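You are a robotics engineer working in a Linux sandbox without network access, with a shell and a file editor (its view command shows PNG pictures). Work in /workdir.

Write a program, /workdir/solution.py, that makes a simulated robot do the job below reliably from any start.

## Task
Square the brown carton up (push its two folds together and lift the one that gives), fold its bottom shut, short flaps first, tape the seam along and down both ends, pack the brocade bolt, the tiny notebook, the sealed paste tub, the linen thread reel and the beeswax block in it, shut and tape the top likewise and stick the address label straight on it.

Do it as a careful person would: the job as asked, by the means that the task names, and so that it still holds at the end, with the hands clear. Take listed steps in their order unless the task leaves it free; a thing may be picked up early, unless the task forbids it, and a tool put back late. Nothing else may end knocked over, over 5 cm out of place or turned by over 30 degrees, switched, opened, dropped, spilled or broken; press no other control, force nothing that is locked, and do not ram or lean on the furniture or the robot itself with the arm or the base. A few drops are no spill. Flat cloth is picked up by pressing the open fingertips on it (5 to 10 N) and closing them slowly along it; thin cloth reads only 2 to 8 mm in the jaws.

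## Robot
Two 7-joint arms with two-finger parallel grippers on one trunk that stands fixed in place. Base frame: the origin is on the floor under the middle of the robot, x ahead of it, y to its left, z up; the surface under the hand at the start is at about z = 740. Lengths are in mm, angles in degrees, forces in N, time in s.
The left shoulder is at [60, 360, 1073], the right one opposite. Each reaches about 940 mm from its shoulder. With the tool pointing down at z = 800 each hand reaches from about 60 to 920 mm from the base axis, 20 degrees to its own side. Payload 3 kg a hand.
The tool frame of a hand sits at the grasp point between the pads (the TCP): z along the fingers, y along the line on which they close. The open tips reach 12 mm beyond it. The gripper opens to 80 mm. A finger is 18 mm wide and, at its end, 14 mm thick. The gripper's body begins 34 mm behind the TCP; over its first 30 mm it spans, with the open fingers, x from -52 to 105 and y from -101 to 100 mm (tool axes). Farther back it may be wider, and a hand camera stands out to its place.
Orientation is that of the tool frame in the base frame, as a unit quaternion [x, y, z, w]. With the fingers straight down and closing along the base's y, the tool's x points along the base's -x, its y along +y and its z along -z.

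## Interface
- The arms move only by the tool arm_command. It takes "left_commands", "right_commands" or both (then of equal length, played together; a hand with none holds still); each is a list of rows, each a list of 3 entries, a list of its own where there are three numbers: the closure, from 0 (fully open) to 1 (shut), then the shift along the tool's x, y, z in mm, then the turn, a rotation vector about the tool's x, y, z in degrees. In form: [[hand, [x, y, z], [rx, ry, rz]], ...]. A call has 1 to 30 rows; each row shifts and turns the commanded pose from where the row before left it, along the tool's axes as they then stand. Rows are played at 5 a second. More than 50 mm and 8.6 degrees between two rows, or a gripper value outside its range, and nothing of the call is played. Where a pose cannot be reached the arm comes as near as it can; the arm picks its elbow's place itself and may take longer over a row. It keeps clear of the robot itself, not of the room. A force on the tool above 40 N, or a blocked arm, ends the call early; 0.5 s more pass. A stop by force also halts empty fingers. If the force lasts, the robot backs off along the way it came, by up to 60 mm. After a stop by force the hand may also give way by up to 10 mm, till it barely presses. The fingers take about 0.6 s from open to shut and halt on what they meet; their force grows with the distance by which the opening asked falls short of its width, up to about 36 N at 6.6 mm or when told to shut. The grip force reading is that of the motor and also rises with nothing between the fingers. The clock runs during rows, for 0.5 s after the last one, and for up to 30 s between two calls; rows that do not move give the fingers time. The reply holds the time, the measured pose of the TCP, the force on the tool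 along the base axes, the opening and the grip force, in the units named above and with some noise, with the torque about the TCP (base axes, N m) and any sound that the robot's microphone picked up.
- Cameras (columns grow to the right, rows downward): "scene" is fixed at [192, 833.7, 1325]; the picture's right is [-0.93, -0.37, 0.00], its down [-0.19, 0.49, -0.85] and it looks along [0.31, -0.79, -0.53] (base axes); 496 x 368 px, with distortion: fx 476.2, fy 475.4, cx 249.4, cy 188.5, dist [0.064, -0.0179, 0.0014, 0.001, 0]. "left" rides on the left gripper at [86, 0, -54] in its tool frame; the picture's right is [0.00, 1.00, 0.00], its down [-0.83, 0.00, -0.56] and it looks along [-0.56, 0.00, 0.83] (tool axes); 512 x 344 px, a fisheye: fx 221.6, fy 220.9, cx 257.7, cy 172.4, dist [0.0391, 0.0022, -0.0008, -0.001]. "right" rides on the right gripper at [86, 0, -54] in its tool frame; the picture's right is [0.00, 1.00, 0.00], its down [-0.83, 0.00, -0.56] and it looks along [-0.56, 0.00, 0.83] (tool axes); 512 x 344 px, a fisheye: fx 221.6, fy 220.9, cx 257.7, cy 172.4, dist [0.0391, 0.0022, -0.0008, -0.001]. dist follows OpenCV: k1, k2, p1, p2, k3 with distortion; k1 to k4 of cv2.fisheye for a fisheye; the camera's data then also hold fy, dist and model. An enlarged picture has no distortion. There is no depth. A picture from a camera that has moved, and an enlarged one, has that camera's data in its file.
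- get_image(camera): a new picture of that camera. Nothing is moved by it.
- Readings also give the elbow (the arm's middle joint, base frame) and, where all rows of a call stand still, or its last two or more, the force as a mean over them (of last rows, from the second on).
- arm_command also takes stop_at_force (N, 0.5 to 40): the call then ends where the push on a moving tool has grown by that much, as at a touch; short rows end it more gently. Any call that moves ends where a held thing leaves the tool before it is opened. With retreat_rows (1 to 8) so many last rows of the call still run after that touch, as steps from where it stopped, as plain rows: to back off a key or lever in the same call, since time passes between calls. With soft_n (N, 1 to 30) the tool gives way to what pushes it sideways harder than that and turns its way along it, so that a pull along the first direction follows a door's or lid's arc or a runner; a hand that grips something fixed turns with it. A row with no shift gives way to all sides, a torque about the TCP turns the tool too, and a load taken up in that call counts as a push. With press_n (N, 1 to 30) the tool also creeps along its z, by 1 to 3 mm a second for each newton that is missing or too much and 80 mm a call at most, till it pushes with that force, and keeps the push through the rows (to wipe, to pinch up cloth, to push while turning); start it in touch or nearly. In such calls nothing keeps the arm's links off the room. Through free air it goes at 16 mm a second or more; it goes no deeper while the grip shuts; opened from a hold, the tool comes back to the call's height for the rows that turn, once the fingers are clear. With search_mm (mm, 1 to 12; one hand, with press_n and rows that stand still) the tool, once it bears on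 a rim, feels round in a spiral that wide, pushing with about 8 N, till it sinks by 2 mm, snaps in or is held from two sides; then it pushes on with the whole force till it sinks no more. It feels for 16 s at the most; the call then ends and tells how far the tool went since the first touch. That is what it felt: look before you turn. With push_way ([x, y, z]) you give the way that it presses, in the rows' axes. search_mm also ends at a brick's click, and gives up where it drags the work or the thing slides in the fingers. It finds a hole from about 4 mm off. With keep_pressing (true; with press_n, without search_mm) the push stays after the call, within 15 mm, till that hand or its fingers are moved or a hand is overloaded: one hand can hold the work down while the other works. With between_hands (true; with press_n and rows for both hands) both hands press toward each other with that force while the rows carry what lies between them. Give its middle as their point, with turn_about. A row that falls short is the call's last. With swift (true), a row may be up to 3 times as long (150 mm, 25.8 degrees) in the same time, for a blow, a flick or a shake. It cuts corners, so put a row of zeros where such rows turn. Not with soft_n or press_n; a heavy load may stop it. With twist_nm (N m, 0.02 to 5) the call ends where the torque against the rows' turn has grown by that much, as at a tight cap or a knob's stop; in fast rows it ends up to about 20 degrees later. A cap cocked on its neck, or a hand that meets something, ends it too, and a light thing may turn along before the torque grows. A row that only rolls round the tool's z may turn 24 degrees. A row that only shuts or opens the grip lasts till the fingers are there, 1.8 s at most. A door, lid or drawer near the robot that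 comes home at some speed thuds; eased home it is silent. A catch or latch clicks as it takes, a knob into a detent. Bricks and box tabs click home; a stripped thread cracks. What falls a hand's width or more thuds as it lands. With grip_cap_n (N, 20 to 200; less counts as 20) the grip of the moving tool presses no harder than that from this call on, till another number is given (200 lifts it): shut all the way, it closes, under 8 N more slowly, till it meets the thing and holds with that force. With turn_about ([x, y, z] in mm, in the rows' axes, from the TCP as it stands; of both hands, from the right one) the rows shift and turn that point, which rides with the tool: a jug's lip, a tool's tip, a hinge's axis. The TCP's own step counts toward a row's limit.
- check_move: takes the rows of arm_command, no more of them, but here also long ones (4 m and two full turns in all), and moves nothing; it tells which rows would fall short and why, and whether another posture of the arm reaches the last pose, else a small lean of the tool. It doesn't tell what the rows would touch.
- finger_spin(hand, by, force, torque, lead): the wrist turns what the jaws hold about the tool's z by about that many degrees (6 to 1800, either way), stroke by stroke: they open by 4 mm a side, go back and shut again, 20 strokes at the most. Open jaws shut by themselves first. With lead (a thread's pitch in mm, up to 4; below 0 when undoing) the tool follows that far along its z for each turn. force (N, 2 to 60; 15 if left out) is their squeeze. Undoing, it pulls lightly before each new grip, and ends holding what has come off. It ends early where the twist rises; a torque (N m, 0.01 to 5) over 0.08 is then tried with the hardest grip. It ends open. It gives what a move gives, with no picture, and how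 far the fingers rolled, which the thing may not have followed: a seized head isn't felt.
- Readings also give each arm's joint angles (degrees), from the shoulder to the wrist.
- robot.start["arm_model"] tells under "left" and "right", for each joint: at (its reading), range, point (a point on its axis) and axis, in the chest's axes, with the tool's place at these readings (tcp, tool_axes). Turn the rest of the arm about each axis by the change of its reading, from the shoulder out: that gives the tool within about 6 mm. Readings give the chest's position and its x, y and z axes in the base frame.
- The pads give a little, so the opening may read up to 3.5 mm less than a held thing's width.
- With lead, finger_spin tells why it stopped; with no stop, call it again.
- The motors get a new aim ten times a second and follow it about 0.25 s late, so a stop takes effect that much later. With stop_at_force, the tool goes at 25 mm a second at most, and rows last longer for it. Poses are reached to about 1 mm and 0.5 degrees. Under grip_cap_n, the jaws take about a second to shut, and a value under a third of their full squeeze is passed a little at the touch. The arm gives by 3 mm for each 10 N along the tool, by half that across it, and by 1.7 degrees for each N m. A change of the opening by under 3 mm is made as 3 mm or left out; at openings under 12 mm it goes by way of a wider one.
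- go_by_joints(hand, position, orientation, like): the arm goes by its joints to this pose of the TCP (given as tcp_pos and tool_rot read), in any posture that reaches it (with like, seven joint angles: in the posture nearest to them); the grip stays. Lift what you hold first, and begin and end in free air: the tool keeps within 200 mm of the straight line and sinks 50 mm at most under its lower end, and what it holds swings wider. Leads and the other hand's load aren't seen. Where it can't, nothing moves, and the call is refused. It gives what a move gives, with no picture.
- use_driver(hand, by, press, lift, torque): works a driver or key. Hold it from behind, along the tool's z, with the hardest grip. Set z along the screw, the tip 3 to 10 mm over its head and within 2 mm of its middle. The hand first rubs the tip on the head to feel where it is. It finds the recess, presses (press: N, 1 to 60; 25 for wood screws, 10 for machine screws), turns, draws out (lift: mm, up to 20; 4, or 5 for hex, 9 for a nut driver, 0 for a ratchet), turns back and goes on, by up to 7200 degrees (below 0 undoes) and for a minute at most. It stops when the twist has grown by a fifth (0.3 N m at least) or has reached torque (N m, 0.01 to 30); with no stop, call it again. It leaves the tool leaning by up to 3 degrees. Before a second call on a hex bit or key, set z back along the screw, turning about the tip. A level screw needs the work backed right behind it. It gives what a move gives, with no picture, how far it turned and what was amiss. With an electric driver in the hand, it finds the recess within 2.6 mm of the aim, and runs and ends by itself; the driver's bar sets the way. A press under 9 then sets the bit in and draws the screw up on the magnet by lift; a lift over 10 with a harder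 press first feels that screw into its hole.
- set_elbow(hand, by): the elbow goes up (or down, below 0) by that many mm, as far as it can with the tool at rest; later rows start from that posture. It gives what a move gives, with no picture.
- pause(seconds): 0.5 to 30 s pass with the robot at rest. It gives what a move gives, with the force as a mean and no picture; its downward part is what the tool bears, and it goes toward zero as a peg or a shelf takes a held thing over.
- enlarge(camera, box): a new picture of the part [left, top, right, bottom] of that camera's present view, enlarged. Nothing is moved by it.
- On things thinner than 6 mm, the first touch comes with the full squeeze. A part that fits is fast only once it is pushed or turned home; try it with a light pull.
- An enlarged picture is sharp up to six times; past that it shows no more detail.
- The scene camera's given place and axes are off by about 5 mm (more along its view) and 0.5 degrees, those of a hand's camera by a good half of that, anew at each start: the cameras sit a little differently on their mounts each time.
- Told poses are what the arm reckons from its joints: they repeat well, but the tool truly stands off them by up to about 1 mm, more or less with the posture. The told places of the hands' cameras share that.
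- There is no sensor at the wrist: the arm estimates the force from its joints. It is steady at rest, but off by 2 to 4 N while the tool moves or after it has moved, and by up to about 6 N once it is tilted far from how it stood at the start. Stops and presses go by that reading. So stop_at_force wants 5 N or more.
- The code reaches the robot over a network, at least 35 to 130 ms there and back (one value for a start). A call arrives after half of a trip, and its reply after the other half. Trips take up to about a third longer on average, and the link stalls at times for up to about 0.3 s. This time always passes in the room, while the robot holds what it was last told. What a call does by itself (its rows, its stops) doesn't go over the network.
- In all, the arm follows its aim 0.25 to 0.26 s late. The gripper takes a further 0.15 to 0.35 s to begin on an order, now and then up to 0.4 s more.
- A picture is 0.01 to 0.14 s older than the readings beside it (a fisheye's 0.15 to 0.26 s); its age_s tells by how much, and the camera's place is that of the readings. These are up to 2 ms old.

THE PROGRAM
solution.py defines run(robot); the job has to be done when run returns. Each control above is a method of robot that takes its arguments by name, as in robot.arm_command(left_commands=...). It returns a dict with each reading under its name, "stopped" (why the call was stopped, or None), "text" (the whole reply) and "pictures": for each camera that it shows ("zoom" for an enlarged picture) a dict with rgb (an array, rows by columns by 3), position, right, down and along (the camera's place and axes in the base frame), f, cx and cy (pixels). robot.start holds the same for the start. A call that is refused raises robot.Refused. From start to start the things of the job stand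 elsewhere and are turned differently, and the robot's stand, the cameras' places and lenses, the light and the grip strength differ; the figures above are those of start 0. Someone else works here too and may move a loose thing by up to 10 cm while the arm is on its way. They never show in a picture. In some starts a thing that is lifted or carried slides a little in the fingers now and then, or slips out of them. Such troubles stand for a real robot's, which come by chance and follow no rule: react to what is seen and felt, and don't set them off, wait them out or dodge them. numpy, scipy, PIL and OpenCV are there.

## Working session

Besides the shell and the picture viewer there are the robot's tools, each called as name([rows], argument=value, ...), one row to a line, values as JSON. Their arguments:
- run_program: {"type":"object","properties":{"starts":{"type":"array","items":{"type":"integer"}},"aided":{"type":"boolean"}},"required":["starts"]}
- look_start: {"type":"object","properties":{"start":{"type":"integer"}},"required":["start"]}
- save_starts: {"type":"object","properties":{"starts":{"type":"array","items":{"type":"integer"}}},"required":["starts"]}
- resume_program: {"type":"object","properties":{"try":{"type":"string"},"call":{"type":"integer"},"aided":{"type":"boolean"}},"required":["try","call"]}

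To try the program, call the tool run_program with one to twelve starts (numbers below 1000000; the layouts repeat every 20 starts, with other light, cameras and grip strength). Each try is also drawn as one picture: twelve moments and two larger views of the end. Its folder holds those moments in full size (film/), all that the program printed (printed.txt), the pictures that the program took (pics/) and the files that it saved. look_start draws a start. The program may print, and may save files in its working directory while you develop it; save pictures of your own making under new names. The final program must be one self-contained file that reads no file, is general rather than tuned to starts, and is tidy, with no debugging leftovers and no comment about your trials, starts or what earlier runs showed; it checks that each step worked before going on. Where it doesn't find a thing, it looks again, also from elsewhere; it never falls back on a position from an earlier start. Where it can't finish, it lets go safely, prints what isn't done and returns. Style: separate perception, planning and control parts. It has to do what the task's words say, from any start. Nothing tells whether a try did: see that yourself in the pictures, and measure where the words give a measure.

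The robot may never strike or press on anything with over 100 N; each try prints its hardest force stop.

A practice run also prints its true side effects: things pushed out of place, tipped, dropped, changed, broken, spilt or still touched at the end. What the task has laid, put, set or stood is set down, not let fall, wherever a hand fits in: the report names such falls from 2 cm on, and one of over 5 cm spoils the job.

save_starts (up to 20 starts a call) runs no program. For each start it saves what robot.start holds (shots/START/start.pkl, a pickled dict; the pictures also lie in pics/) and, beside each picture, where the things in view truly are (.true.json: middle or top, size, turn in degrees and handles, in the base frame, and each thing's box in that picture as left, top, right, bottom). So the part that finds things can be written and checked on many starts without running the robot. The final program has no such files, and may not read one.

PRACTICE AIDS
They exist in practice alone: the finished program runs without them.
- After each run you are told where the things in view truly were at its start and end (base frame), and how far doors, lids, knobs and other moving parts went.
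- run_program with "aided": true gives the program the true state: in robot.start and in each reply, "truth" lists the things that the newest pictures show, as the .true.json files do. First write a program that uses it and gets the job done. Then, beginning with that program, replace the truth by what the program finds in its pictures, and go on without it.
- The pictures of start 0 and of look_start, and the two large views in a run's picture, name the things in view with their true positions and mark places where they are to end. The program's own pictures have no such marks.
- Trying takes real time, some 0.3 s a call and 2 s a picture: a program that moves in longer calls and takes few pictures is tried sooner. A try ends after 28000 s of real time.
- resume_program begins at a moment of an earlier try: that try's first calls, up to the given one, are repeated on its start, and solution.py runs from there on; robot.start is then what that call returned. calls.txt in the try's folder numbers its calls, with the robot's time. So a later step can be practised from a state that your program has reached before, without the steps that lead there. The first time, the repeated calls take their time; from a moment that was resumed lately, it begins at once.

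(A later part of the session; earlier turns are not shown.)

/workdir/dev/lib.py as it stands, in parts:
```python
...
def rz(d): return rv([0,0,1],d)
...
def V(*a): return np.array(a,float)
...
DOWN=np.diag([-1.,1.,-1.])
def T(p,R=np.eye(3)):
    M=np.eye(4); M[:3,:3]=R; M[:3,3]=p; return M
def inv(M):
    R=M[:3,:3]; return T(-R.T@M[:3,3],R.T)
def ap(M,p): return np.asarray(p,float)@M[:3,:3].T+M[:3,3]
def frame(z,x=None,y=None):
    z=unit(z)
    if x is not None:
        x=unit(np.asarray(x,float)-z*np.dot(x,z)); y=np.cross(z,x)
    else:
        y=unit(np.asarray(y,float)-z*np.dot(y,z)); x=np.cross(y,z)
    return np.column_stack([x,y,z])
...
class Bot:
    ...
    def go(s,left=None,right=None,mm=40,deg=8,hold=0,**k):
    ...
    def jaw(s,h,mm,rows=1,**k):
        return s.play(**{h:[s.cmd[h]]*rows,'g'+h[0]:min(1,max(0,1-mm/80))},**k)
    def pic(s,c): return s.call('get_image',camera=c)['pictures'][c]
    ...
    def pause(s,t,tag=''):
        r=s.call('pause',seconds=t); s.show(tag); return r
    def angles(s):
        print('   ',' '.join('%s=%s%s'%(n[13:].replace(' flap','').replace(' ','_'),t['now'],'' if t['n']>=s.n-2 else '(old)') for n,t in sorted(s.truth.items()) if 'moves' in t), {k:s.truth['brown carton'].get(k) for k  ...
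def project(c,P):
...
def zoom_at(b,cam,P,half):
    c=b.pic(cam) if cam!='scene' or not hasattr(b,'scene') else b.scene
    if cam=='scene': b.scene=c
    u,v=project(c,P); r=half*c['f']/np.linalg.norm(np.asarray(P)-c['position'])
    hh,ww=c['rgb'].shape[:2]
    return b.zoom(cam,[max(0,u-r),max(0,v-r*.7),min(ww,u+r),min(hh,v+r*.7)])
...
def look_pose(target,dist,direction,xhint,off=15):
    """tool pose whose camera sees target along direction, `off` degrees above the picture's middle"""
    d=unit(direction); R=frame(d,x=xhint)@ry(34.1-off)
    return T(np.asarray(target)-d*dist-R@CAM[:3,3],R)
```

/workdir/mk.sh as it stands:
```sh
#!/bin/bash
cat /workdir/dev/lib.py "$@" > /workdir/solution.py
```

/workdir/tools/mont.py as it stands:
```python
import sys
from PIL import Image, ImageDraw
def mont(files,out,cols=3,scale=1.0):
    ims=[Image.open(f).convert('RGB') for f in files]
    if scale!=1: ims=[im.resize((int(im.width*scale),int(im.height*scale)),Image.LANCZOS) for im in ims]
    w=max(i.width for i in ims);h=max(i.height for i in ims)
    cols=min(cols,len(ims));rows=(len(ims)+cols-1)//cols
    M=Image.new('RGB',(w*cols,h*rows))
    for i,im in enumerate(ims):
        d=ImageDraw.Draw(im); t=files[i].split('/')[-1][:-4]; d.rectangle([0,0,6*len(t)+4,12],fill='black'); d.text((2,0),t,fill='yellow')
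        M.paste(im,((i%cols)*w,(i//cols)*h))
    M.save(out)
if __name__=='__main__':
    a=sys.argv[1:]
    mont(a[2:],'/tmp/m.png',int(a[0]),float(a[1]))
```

```bash
cd /workdir; head -c 3000 runs/003_start0/printed.txt; ls runs/003_start0/pics | grep png | tr '\n' ' '; python3 tools/mont.py 3 1.2 runs/003_start0/pics/*_zoom.png
```

```text
dict_keys(['stopped', 'text', 'clock', 'left_tcp_pos', 'left_tool_rot', 'left_force', 'left_torque', 'left_opening', 'left_grasp_force', 'left_joint angles', 'left_elbow', 'right_tcp_pos', 'right_tool_rot', 'right_force', 'right_torque', 'right_opening', 'right_grasp_force', 'right_joint angles', 'right_elbow', 'chest position', 'chest axes', 'truth', 'pictures', 'arm_model']) <class 'list'>
{'name': 'red tape gun', 'centre': [510.0, -405.0, 775.0], 'size': [307.0, 125.0, 58.0], 'yaw': 1.0, 'tilt': 0, 'foot_top_z': [746.0, 804.0], 'handles': [[417.0, -425.0, 775.0]], 'n': 0}
#1  t=2 | L p[ 533.8  413.6 1086.8] e[-0.2  0.6 -0.4] F[-0.5  1.3 -1. ] o79.9 | R p[ 604.  -404.6  986.6] e[0.4 0.4 0.8] F[-0.2  1.   0.1] o79.9
clock: 2.0
left_tcp_pos: [533.8, 413.6, 1086.8]
left_tool_rot: [0.001, 1.0, 0.0, 0.0]
left_force: [-0.5, 1.3, -1.0]
left_torque: [-0.11, -0.09, 0.03]
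left_opening: 79.9
left_grasp_force: 0.0
left_joint angles: [-7.7, -12.8, 1.2, 130.5, 0.3, 62.3, -6.7]
left_elbow: [70.9, 359.8, 1399.0]
right_tcp_pos: [604.0, -404.6, 986.6]
right_tool_rot: [-0.003, 0.986, -0.001, -0.166]
right_force: [-0.2, 1.0, 0.1]
right_torque: [-0.09, 0.03, -0.08]
right_opening: 79.9
right_grasp_force: 0.1
right_joint angles: [2.4, 15.8, -7.2, 108.0, 0.2, 75.4, -5.2]
right_elbow: [225.1, -362.8, 1355.0]
right joints allow a turn about the tool's z of: [130.0, -210.0]
chest position: [-0.2, 0.2, 1073.0]
chest axes: [[1.0, 0.0, 0.0001], [0.0, 1.0, -0.0002], [-0.0001, 0.0002, 1.0]]
dict_keys(['stopped', 'text', 'clock', 'left_tcp_pos', 'left_tool_rot', 'left_force', 'left_torque', 'left_opening', 'left_grasp_force', 'left_joint angles', 'left_elbow', 'right_tcp_pos', 'right_tool_rot', 'right_force', 'right_torque', 'right_opening', 'right_grasp_force', 'right_joint angles', 'right_elbow', "right joints allow a turn about the tool's z of", 'chest position', 'chest axes', 'truth', 'pictures']) dict_keys([])
#8  t=5 | L p[ 533.9  413.3 1086.8] e[-0.1  0.3 -0.4] F[ 0.7  0.7 -0.9] o79.9 | R p[ 663.3 -299.1  881.7] e[-0.3 -0.8  0. ] F[2.4 1.1 0.2] o79.9
#13  t=8 | L p[ 534.   413.2 1086.8] e[ 0.   0.2 -0.4] F[ 0.2  1.2 -1.1] o79.9 | R p[ 709.4 -338.7  866. ] e[-60.9  47.6  28.8] F[-1.   0.3  1.2] o79.9 STOP:stopped in row 4 (right hand): the arm was blocked; the commanded pose is now the measured one
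#18  t=12 | L p[ 533.6  413.1 1087. ] e[-0.4  0.1 -0.2] F[0.1 0.6 0.2] o79.9 | R p[ 568.5 -555.7  972.9] e[1.9 2.3 1.1] F[0.1 0.2 0.5] o79.9
#21  t=15 | L p[ 533.8  413.3 1086.8] e[-0.2  0.3 -0.4] F[ 1.2  0.8 -0.2] o79.9 | R p[ 426.1 -556.7  965.5] e[1.2 1.3 0.6] F[ 1.5 -1.5  0.1] o79.9
{'name': 'brown carton', 'centre': [465.0, 8.0, 742.0], 'size': [220.0, 101.0, 4.0], 'yaw': -73.0, 'tilt': 0, 'foot_top_z': [740.0, 743.0], 'n': 23}
{'name': 'brocade bolt', 'centre': [570.0, 407.0, 758.0], 'size': [46.0, 150.0, 24.0], 'yaw': -61.0, 'tilt': 0, 'foot_top_z': [746.0, 770.0], 'n': 23}
{'name': 'brown carton inside', 'top': [422.0, -4.0, 818.0], 'size': [208.0, 138.0], 'yaw': -73.0000_left.png 000_right.png 000_scene.png 002_right.png 003_zoom.png 004_right.png 005_zoom.png 006_right.png 007_zoom.png 010_right.png 011_zoom.png 012_right.png 013_zoom.png 015_right.png 016_zoom.png 017_right.png 018_zoom.png 021_right.png 022_zoom.png 024_right.png 025_zoom.png 
```

View /tmp/m.png

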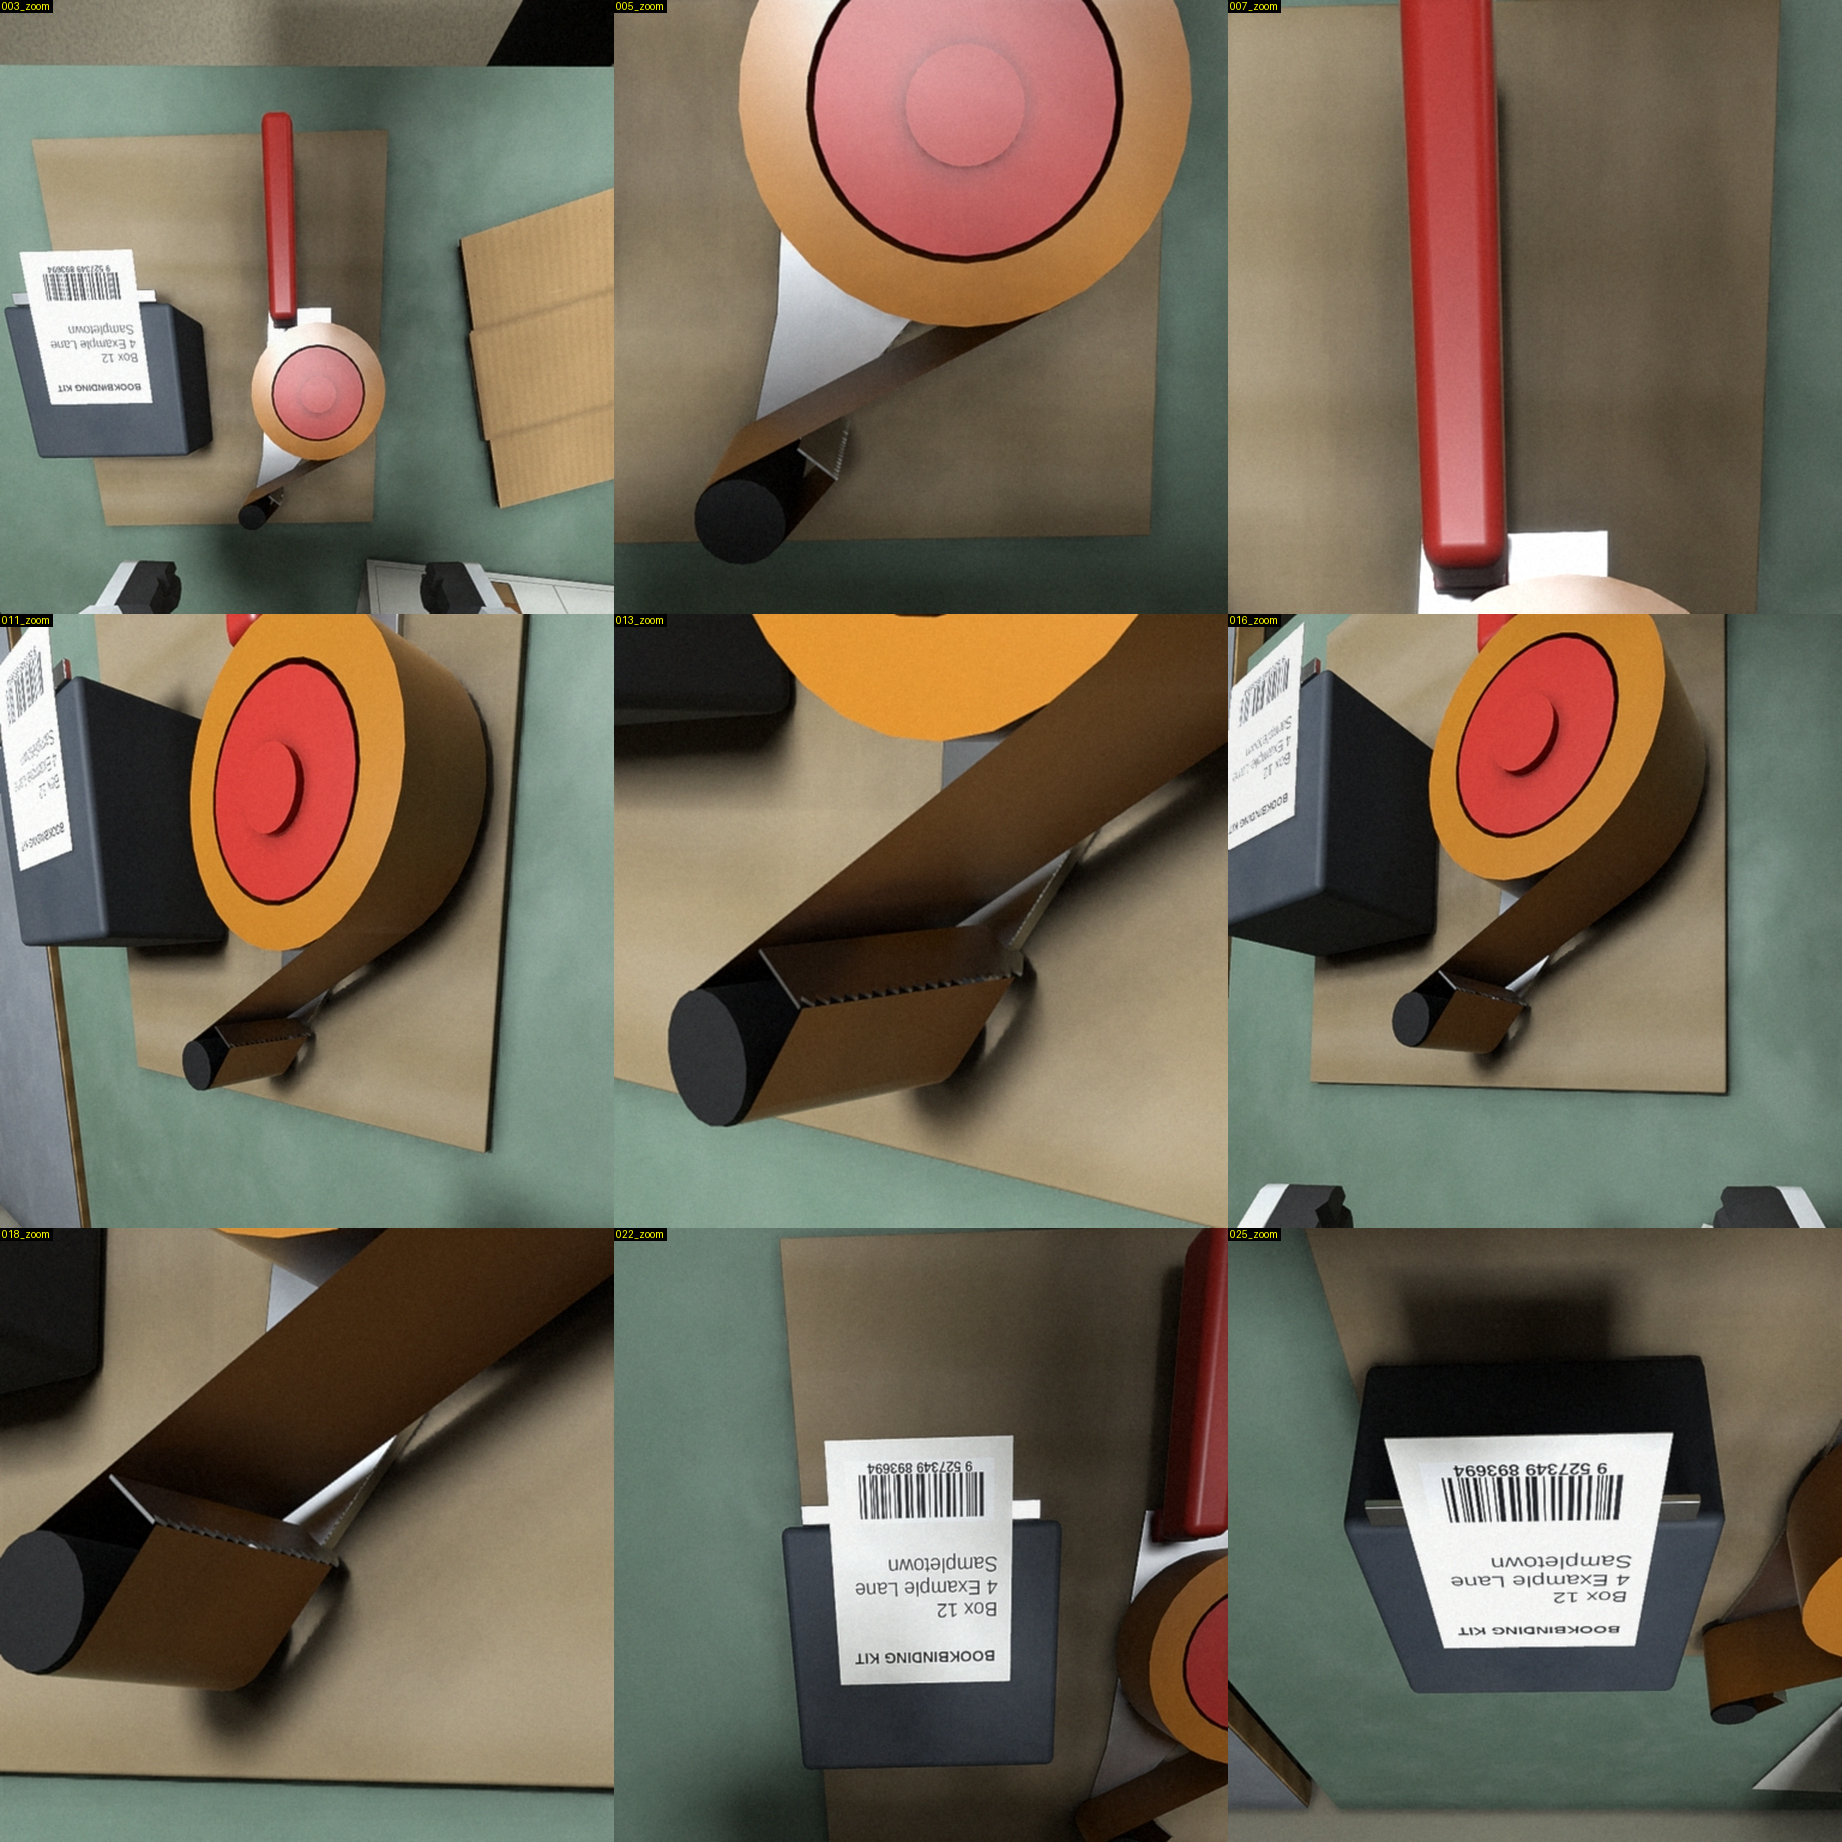

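```bash
cd /workdir; cat runs/003_start0/calls.txt | tr '\n' ';'; cat > tools/geo.py <<'E'
import sys,json; sys.path.insert(0,'/workdir/dev')
from lib import *
def cam(f):
    f=f.replace('.png','').replace('.json','')
    c=json.load(open(f+'.json'))
    for k in ('position','right','down','along','dist'):
        if k in c: c[k]=np.array(c[k],float)
    c['rgb']=cv2.imread(f+'.png')[:,:,::-1].copy(); return c
def ray(c,uv):
    uv=np.asarray(uv,float); a=(uv[...,0]-c['cx'])/c['f']; b=(uv[...,1]-c['cy'])/c.get('fy',c['f']); k=c.get('dist')
    if c.get('model')=='fisheye':
        td=np.hypot(a,b)+1e-12; th=td.copy()
        for _ in range(8): th=td/(1+k[0]*th**2+k[1]*th**4+k[2]*th**6+k[3]*th**8)
        x,y,z=a/td*np.sin(th),b/td*np.sin(th),np.cos(th)
    else:
        x,y=a,b
        if k is not None:
            for _ in range(8):
                r2=x*x+y*y; g=1+k[0]*r2+k[1]*r2**2+k[4]*r2**3
                x,y=(a-2*k[2]*x*y-k[3]*(r2+2*x*x))/g,(b-k[2]*(r2+2*y*y)-2*k[3]*x*y)/g
        z=np.ones_like(x)
    d=x[...,None]*c['right']+y[...,None]*c['down']+z[...,None]*c['along']
    return d/np.linalg.norm(d,axis=-1,keepdims=True)
def onz(c,uv,z):
    d=ray(c,uv); return c['position']+d*((z-c['position'][2])/d[...,2])[...,None]
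def tri(*obs):
    A=np.zeros((3,3));B=np.zeros(3)
    for c,uv in obs:
        d=ray(c,uv); M=np.eye(3)-np.outer(d,d); A+=M;B+=M@c['position']
    p=np.linalg.solve(A,B); return p,[round(float(np.linalg.norm(project(c,p)-uv)),1) for c,uv in obs]
def ortho(c,M,x0,x1,y0,y1,s=4,grid=10):
    """plane z=0 of frame M; columns x, rows -y"""
    xs=x0+(np.arange(int((x1-x0)*s))+.5)/s; ys=y1-(np.arange(int((y1-y0)*s))+.5)/s
    X,Y=np.meshgrid(xs,ys); P=ap(M,np.stack([X,Y,0*X],-1)); uv=project(c,P).astype(np.float32)
    im=cv2.remap(c['rgb'],uv[...,0],uv[...,1],cv2.INTER_CUBIC)
    if grid:
        o=im.copy()
        for x in range(int(np.ceil(x0/grid))*grid,int(x1),grid):
            cv2.line(o,(int((x-x0)*s),0),(int((x-x0)*s),im.shape[0]),(0,255,255),1)
        for y in range(int(np.ceil(y0/grid))*grid,int(y1),grid):
            cv2.line(o,(0,int((y1-y)*s)),(im.shape[1],int((y1-y)*s)),(0,255,255),1)
        im=cv2.addWeighted(im,.75,o,.25,0)
        for x in range(int(np.ceil(x0/grid/2))*grid*2,int(x1),grid*2): cv2.putText(im,str(x),(int((x-x0)*s),10),0,.35,(255,255,0))
        for y in range(int(np.ceil(y0/grid/2))*grid*2,int(y1),grid*2): cv2.putText(im,str(y),(0,int((y1-y)*s)),0,.35,(255,255,0))
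    return im
def save(im,f='/tmp/m.png'): cv2.imwrite(f,im[:,:,::-1])
E
cd tools; python3 -c "
from geo import *
P='/workdir/runs/003_start0/pics/'
c={k:cam(P+'%03d_zoom'%k) for k in (3,5,7,11,13,16,18,22,25)}
s=1/1.2; W=614
def px(i,x,y): return np.array([(x%W)*s,(y%W)*s])
G=T([510,-405,0],rz(1)); Gi=inv(G)
def t(*o):
    p,e=tri(*[(c[k],px(k,x,y)) for k,x,y in o]); return ap(Gi,p),e
print('roller top',t((5,740,521),(13,708,1057),(16,1411,1019),(11,197,1064)))
print('hub top',t((5,965,104),(16,1523,731),(11,271,787)))
print('blade tip top',t((5,837,478),(13,803,1007),(18,155,1522)))
print('blade root top',t((5,799,450),(13,761,951),(18,111,1476)))
print('blade tip bot',t((5,850,420),(13,1008,975),(18,338,1560)))
for n,a,b,d in [('label c1',(22,825,1441),(25,1385,1439),(3,19,252)),('c2',(22,1013,1436),(25,1673,1433),(3,132,250)),('c3',(22,1010,1680),(25,1635,1645),(3,152,402)),('c4',(22,841,1685),(25,1444,1647),(3,51,404)),('plate l',(22,802,1507),(25,1365,1501),(3,12,293)),('plate r',(22,1040,1500),(25,1700,1496),(3,156,290))]:
    print(n,t(a,b,d))
ims=[ortho(c[3],G@T([0,0,z]),-170,170,-80,80,4) for z in (799,788)]
save(np.vstack(ims))
"
```

```text
1 2.0 s arm_command;2 2.1 s get_image;3 2.3 s enlarge;4 2.4 s get_image;5 2.5 s enlarge;6 2.6 s get_image;7 2.8 s enlarge;8 5.4 s arm_command;9 5.5 s get_image;10 5.6 s enlarge;11 5.8 s get_image;12 6.1 s enlarge;13 7.8 s arm_command;14 7.9 s get_image;15 8.1 s enlarge;16 8.2 s get_image;17 8.3 s enlarge;18 11.5 s arm_command;19 11.6 s get_image;20 11.8 s enlarge;21 14.6 s arm_command;22 14.7 s get_image;23 14.8 s enlarge;roller top (array([140.1, -50.2, 801.2]), [1.3, 2.3, 0.6, 0.4])
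hub top (array([ 35.1,   8.7, 802.7]), [0.7, 0.5, 0.3])
blade tip top (array([129. , -24.7, 799.8]), [1.3, 1.8, 0.4])
blade root top (array([120.9, -34.1, 800.6]), [0.9, 1.5, 0.6])
blade tip bot (array([128.4, -24.2, 752.7]), [2.6, 7.1, 5.4])
label c1 (array([ -59.5, -191.4,  820.3]), [1.0, 1.3, 0.9])
c2 (array([ -59.9, -116.2,  819.7]), [1.1, 2.1, 1.1])
c3 (array([  38.8, -115.5,  821. ]), [0.9, 0.8, 0.7])
c4 (array([  39.5, -191. ,  820.9]), [1.2, 0.7, 0.7])
plate l (array([ -35.6, -203.2,  818.4]), [0.8, 0.6, 0.4])
plate r (array([ -36.2, -104.2,  817.9]), [1.0, 2.1, 1.2])
```

View /tmp/m.png

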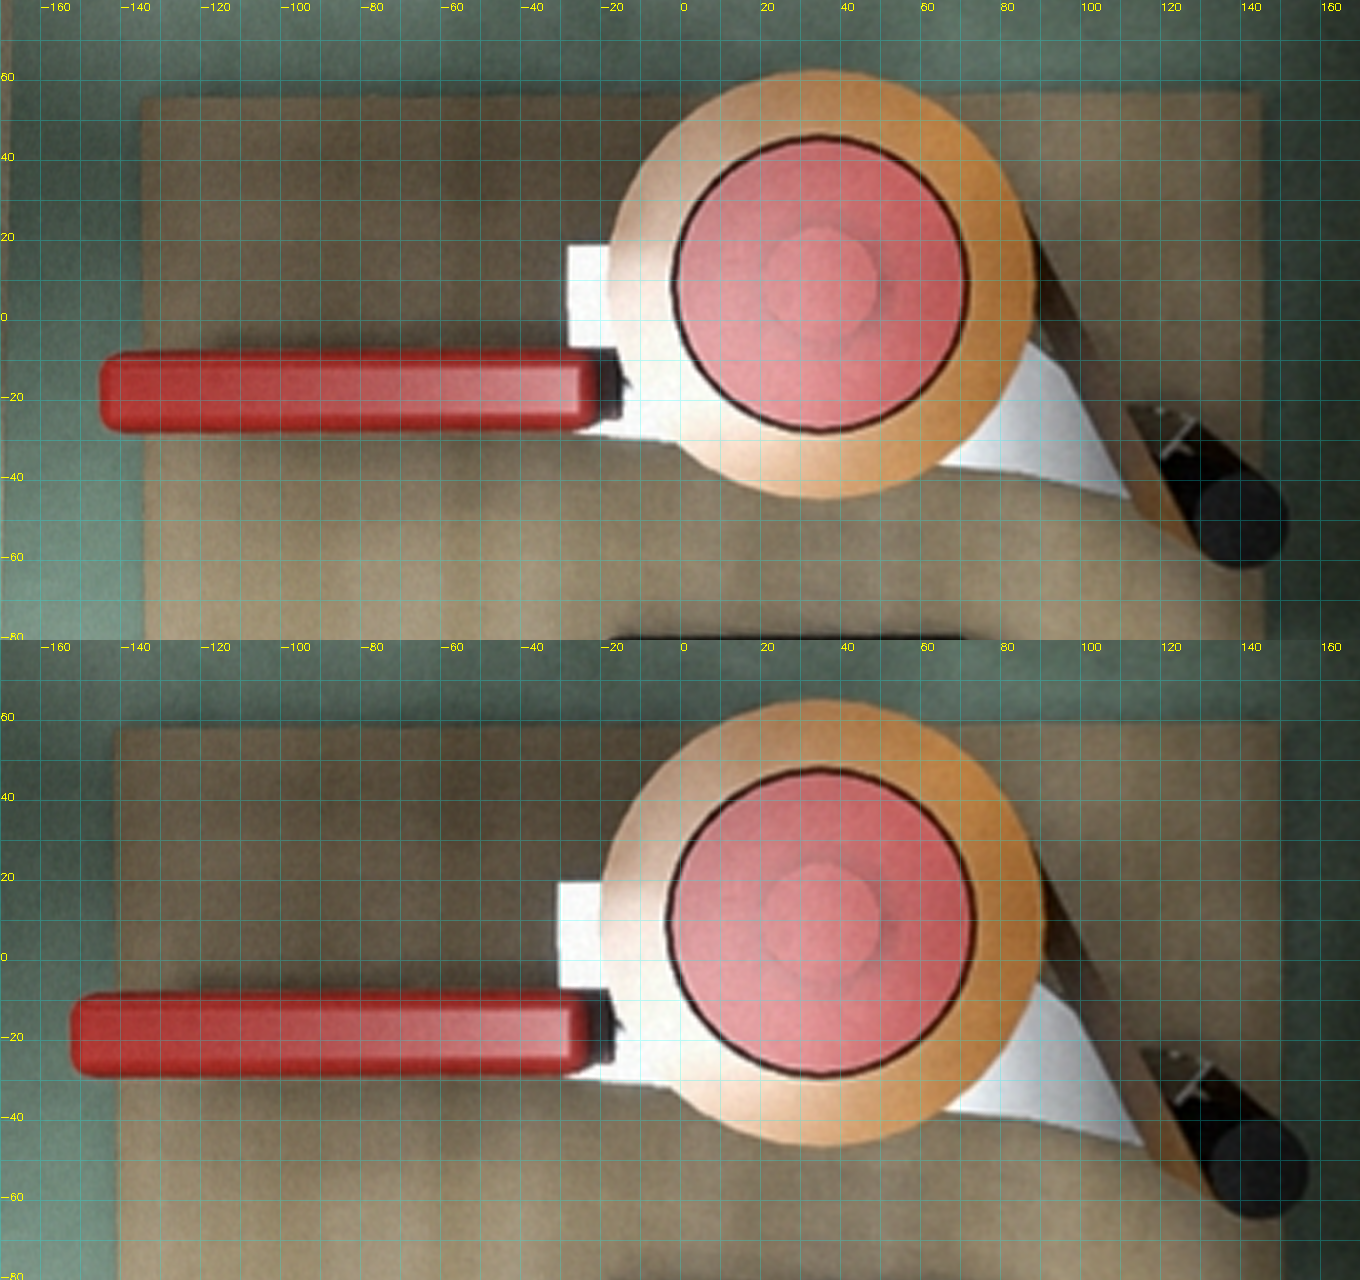

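```bash
cd /workdir; cat > dev/e2.py <<'E'
def run(robot):
    b=Bot(robot)
    # hand outline
    P=V(520,-150,1000)
    b.go(right=T(P,DOWN),gr=1,left=look_pose(P+V(0,0,80),480,[0,-1,-0.001],[0,0,1],off=15))
    print(b.last['text'])
    zoom_at(b,'left',P+V(0,0,90),200); zoom_at(b,'left',P+V(-20,0,50),100); zoom_at(b,'left',P+V(0,0,10),45)
    b.go(right=T(P,rz(90)@DOWN),hold=2)
    print(b.last['text'])
    zoom_at(b,'left',P+V(0,0,90),200); zoom_at(b,'left',P+V(0,0,10),45)
    b.jaw('right',80,4)
    zoom_at(b,'left',P+V(0,0,30),120)
E
./mk.sh dev/e2.py
```

```text
(no output)
```

run_program(starts=[8])

```text
start 8: the program ran to its end; ended at 11 s after 15 calls; force stops 0; side effects: none; picture: runs/004_start8/film.png
truly, at the start (base frame, mm): brown carton middle [559.0, 103.0, 742.0], turned -85.0 degrees; brocade bolt middle [663.0, 420.0, 758.0], turned -89.0 degrees; brown carton inside top [514.0, 99.0, 818.0], turned -85.0 degrees; tiny notebook middle [707.0, 324.0, 755.0], turned -95.0 degrees; sealed paste tub middle [602.0, 326.0, 765.0], turned -91.0 degrees; linen thread reel middle [496.0, 323.0, 765.0], turned -91.0 degrees; beeswax block middle [523.0, 418.0, 756.0], turned -83.0 degrees; address label middle [614.0, -414.0, 821.0], turned -95.0 degrees; brown carton back bottom flap middle [482.0, -54.0, 751.0], turned to 0.0 degrees (shut 90.0, open 0.0); brown carton right bottom flap middle [489.0, -89.0, 744.0], turned to -0.0 degrees (shut 90.0, open 0.0); brown carton back wall middle [571.0, -47.0, 751.0], turned to 178.0 degrees (shut 90.0, open 0.0); goods board middle [597.0, 376.0, 743.0], turned -91.0 degrees; brown carton front bottom flap middle [470.0, 96.0, 742.0], turned to 0.0 degrees (shut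 90.0, open 0.0); brown carton back top flap middle [659.0, -40.0, 751.0], turned to 0.0 degrees (shut 90.0, open 0.0); brown carton left bottom flap middle [471.0, 131.0, 748.0], turned to 0.0 degrees (shut 90.0, open 0.0); brown carton left wall middle [556.0, 138.0, 748.0], turned to 2.0 degrees (shut 90.0, open 0.0)
truly, at the end (base frame, mm): brown carton middle [559.0, 103.0, 742.0], turned -85.0 degrees; brocade bolt middle [663.0, 420.0, 758.0], turned -89.0 degrees; brown carton inside top [514.0, 99.0, 818.0], turned -85.0 degrees; tiny notebook middle [707.0, 324.0, 755.0], turned -95.0 degrees; sealed paste tub middle [602.0, 326.0, 765.0], turned -91.0 degrees; linen thread reel middle [496.0, 323.0, 765.0], turned -91.0 degrees; beeswax block middle [523.0, 418.0, 756.0], turned -83.0 degrees; address label middle [614.0, -414.0, 821.0], turned -95.0 degrees; brown carton right bottom flap middle [489.0, -89.0, 744.0], turned to -0.0 degrees (shut 90.0, open 0.0); brown carton back bottom flap middle [482.0, -54.0, 751.0], turned to 0.0 degrees (shut 90.0, open 0.0); brown carton right wall middle [573.0, -82.0, 744.0], turned to 2.0 degrees (shut 90.0, open 0.0); brown carton back wall middle [571.0, -47.0, 751.0], turned to 178.0 degrees (shut 90.0, open 0.0); red tape gun middle [637.0, -262.0, 775.0], turned -5.0 degrees; brown carton left wall middle [556.0, 138.0, 748.0], turned to 2.0 degrees (shut 90.0, open 0.0); brown carton left bottom flap middle [471.0, 131.0, 748.0], turned to 0.0 degrees (shut 90.0, open 0.0); brown carton back top flap middle [659.0, -40.0, 751.0], turned to 0.0 degrees (shut 90.0, open 0.0)
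truly, parts that move: brown carton back bottom flap turns from 90 (shut) to 0 (open) degrees: 0 at the start, 0 to 0 on the way, 0 at the end; brown carton right bottom flap turns from 90 (shut) to 0 (open) degrees: -0 at the start, -0 to -0 on the way, -0 at the end; brown carton back wall turns from 90 (shut) to 0 (open) degrees: 178 at the start, 178 to 178 on the way, 178 at the end; brown carton front bottom flap turns from 90 (shut) to 0 (open) degrees: 0 at the start, 0 to 0 on the way, 0 at the end; brown carton back top flap turns from 90 (shut) to 0 (open) degrees: 0 at the start, 0 to 0 on the way, 0 at the end; brown carton left bottom flap turns from 90 (shut) to 0 (open) degrees: 0 at the start, 0 to 0 on the way, 0 at the end; brown carton left wall turns from 90 (shut) to 0 (open) degrees: 2 at the start, 2 to 2 on the way, 2 at the end; brown carton right wall turns from 90 (shut) to 0 (open) degrees: 2 at the start, 2 to 2 on the way, 2 at the end
#1  t=4 | L p[ 519.9  251.8 1016.4] e[-0.1  0.9 -0.4] F[ 0.9  2.2 -0.8] o79.9 | R p[ 519.3 -150.4 1000.9] e[-0.7 -0.4  0.9] F[-0.5  2.4 -1.4] o0.0
clock: 4.0
left_tcp_pos: [519.9, 251.8, 1016.4]
left_tool_rot: [0.409, -0.409, 0.578, 0.576]
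left_force: [0.9, 2.2, -0.8]
left_torque: [-0.01, -0.01, -0.54]
left_opening: 79.9
left_grasp_force: 0.2
left_joint angles: [-11.9, 22.3, -3.2, 132.4, 85.7, 114.8, 26.7]
left_elbow: [251.2, 405.2, 1334.2]
right_tcp_pos: [519.3, -150.4, 1000.9]
right_tool_rot: [0.001, 1.0, 0.0, 0.0]
right_force: [-0.5, 2.4, -1.4]
right_torque: [-0.4, 0.08, 0.12]
right_opening: 0.0
right_grasp_force: 19.4
right_joint angles: [23.7, -2.3, 0.8, 132.3, 0.0, 49.9, 24.6]
right_elbow: [124.1, -331.1, 1392.0]
left joints allow a turn about the tool's z of: [230.0, -90.0]
right joints allow a turn about the tool's z of: [90.0, -230.0]
chest position: [-0.2, 0.1, 1073.0]
chest axes: [[1.0, 0.0, 0.0001], [0.0, 1.0, 0.0], [-0.0001, 0.0, 1.0]]
#8  t=8 | L p[ 519.8  251.9 1016.2] e[-0.2  1.  -0.6] F[ 0.8  2.  -0.9] o79.9 | R p[ 519.5 -150.5 1000.6] e[-0.5 -0.5  0.6] F[-1.3  1.5 -1. ] o0.0
clock: 7.9
left_tcp_pos: [519.8, 251.9, 1016.2]
left_tool_rot: [0.409, -0.41, 0.577, 0.575]
left_force: [0.8, 2.0, -0.9]
left_mean force: [0.84, 1.96, -0.91]
left_torque: [-0.03, 0.0, -0.52]
left_opening: 79.9
left_grasp_force: 0.1
left_joint angles: [-11.9, 22.3, -3.2, 132.4, 85.5, 114.8, 26.6]
left_elbow: [251.2, 405.2, 1334.2]
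right_tcp_pos: [519.5, -150.5, 1000.6]
right_tool_rot: [0.708, -0.706, 0.0, 0.001]
right_force: [-1.3, 1.5, -1.0]
right_mean force: [-1.11, 1.41, -1.08]
right_torque: [-0.24, -0.12, 0.13]
right_opening: 0.0
right_grasp_force: 19.2
right_joint angles: [24.6, -2.2, -0.1, 132.3, 0.1, 50.0, -65.7]
right_elbow: [124.1, -331.1, 1392.0]
right joints allow a turn about the tool's z of: [180.0, -140.0]
chest position: [-0.1, 0.1, 1073.0]
chest axes: [[1.0, 0.0, 0.0], [0.0, 1.0, 0.0], [0.0, 0.0, 1.0]]
#13  t=10 | L p[ 519.8  251.9 1016.2] e[-0.2  1.  -0.6] F[ 0.7  1.9 -0.9] o79.9 | R p[ 519.5 -150.5 1000.6] e[-0.5 -0.5  0.6] F[-1.3  1.5 -1. ] o79.6
```

```bash
cd /workdir/tools; python3 -c "
from geo import *
import glob
f=sorted(glob.glob('/workdir/runs/004_start8/pics/*_zoom.png')); c=[cam(x) for x in f]
M=T([519.5,-150.5,1000.6],np.column_stack([[-1,0,0],[0,0,1],[0,1,0]]))
a=ortho(c[0],M,-150,150,-20,280,2.5); b_=ortho(c[1],M,-70,130,-20,130,3.75)
d=ortho(c[3],M,-150,150,-20,280,2.5); e=ortho(c[5],M,-110,110,-20,130,750/220)
g=ortho(c[2],M,-37.5,37.5,-20,30,10); h=ortho(c[4],M,-37.5,37.5,-20,30,10)
def pad(x): return x[:,:750] if x.shape[1]>=750 else np.pad(x,((0,0),(0,750-x.shape[1]),(0,0)))
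L=np.vstack([pad(x) for x in (a,b_,g)]); R=np.vstack([pad(x) for x in (d,e,h)])
R=np.pad(R,((0,L.shape[0]-R.shape[0]),(0,0),(0,0)))
save((255*(np.hstack([L,R])/255.)**.7).astype(np.uint8))
"
```

```text
(no output)
```

View /tmp/m.png

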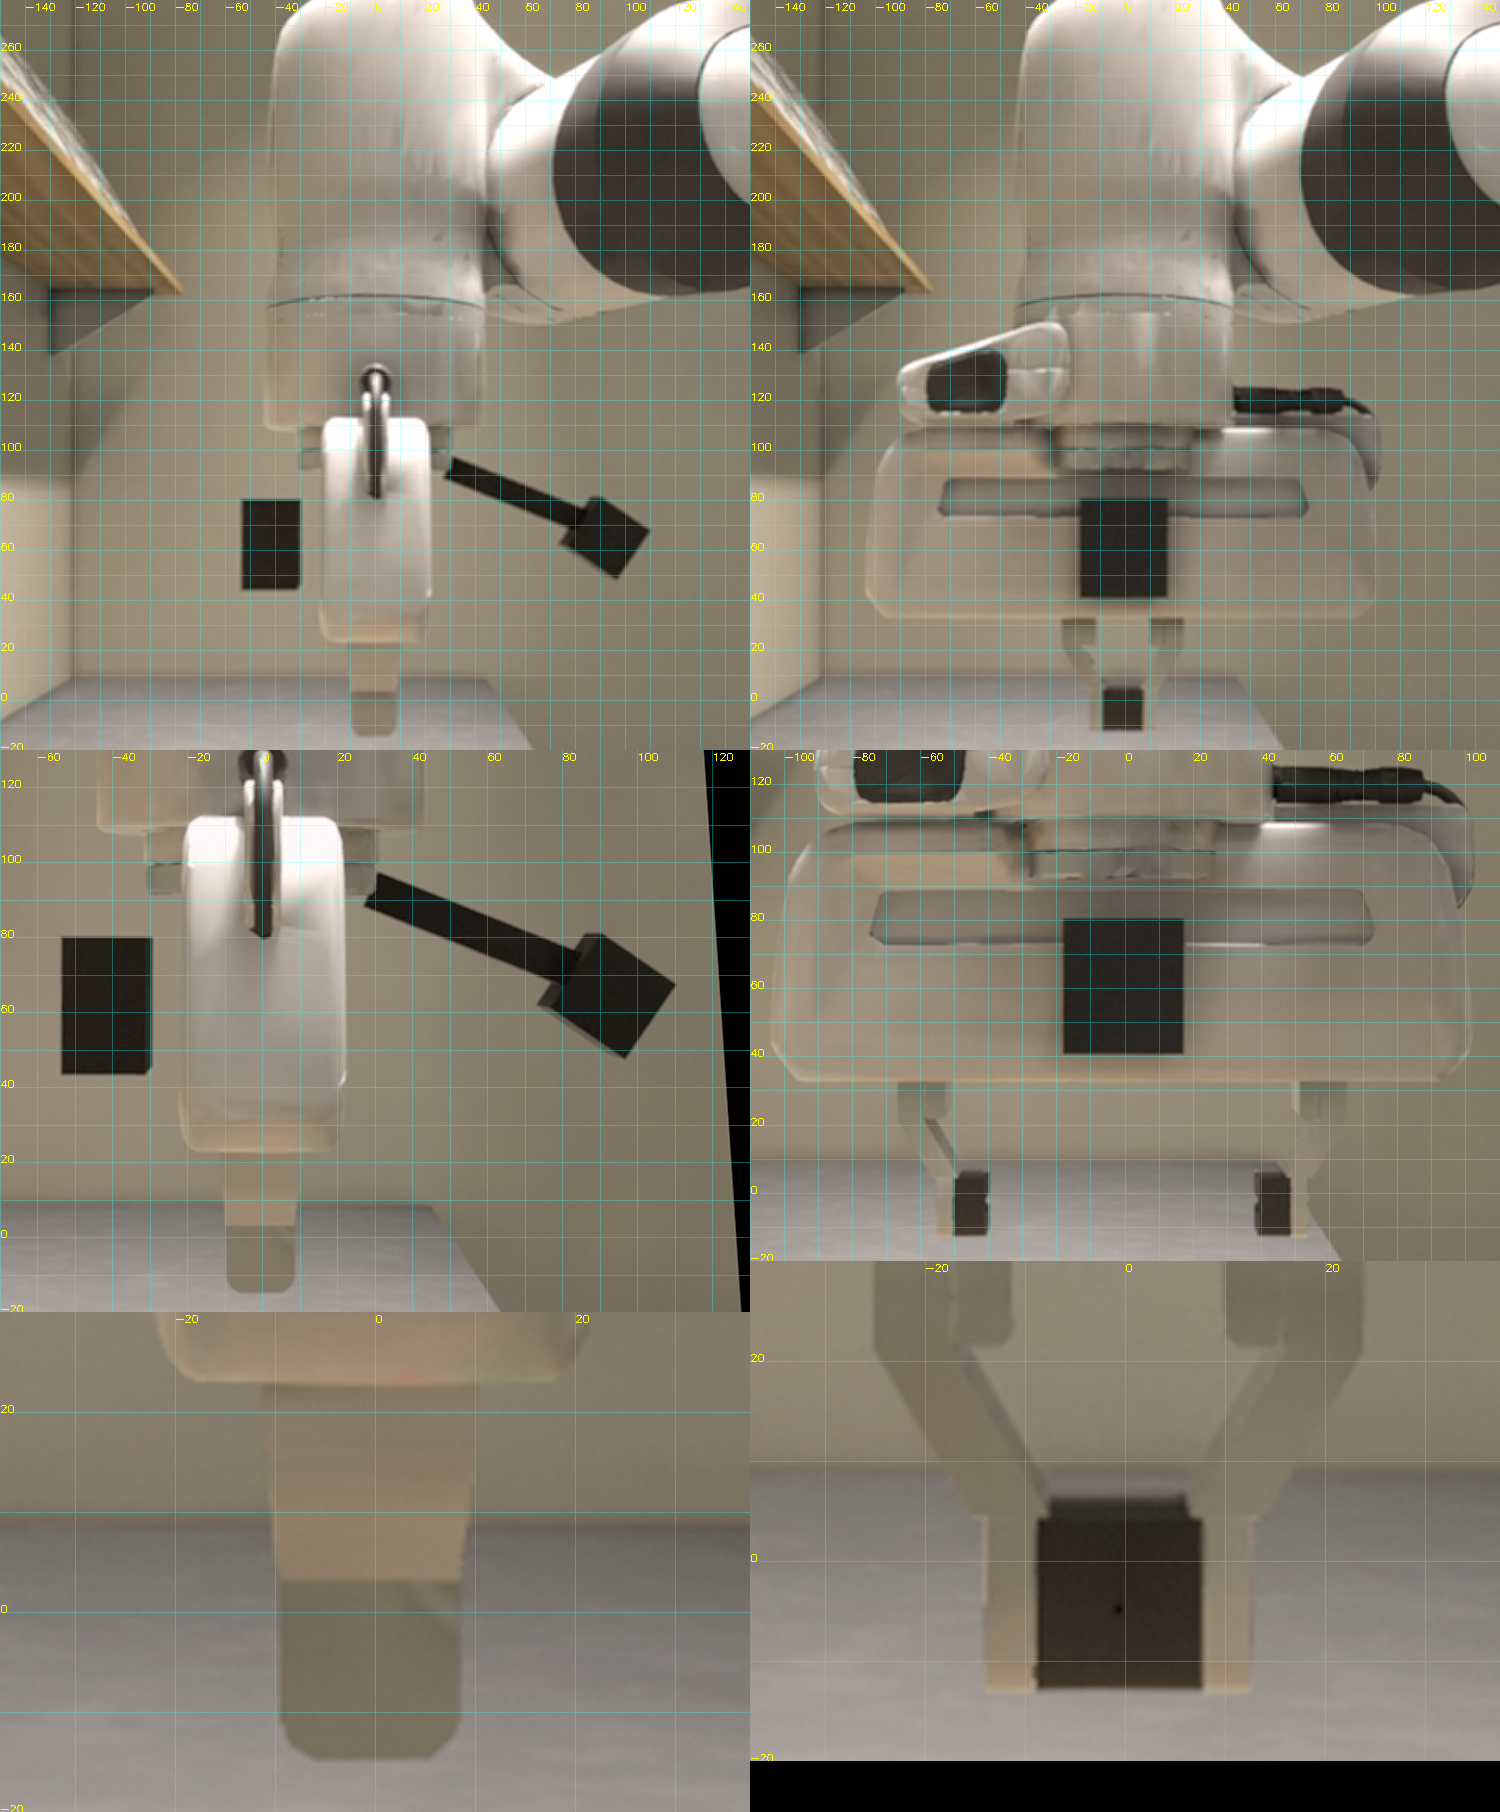

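```bash
cd /workdir; cat > dev/e3.py <<'E'
def run(robot):
    b=Bot(robot)
    t=b.truth['brown carton']; C=T([t['centre'][0],t['centre'][1],740],rz(t['yaw']))  # x=u, y=w
    RL=frame([0,0,-1],x=[-1,0,0])
    def L(u,z,w=0): return C@T([u,w,z],RL)
    b.go(left=[L(-130,150),L(-130,13)],right=[L(280,150),L(280,14)],gl=1,gr=1,hold=2)
    b.go(left=L(-120,13),right=L(273,14),mm=5,hold=2)
    b.pic('scene'); b.angles()
    for u in (270,268,266,264):
        b.go(right=L(u,14),hold=2); b.angles()
    def A(a,d): return L(110+150*math.cos(math.radians(a))+9-d,14+150*(math.sin(math.radians(a))-math.sin(math.radians(2))))
    for a in (5,10,15,20,30,40):
        b.go(right=A(a,4),mm=5,hold=2,tag=str(a)); b.angles()
    b.pic('scene'); b.angles(); zoom_at(b,'scene',ap(C,[70,0,50]),250)
    b.go(right=b.cmd['right']@T([-30,0,0]),mm=5,hold=2,tag='rel'); b.angles()
    b.pause(3); b.pic('scene'); b.angles(); zoom_at(b,'scene',ap(C,[70,0,50]),250)
E
./mk.sh dev/e3.py
```

```text
(no output)
```

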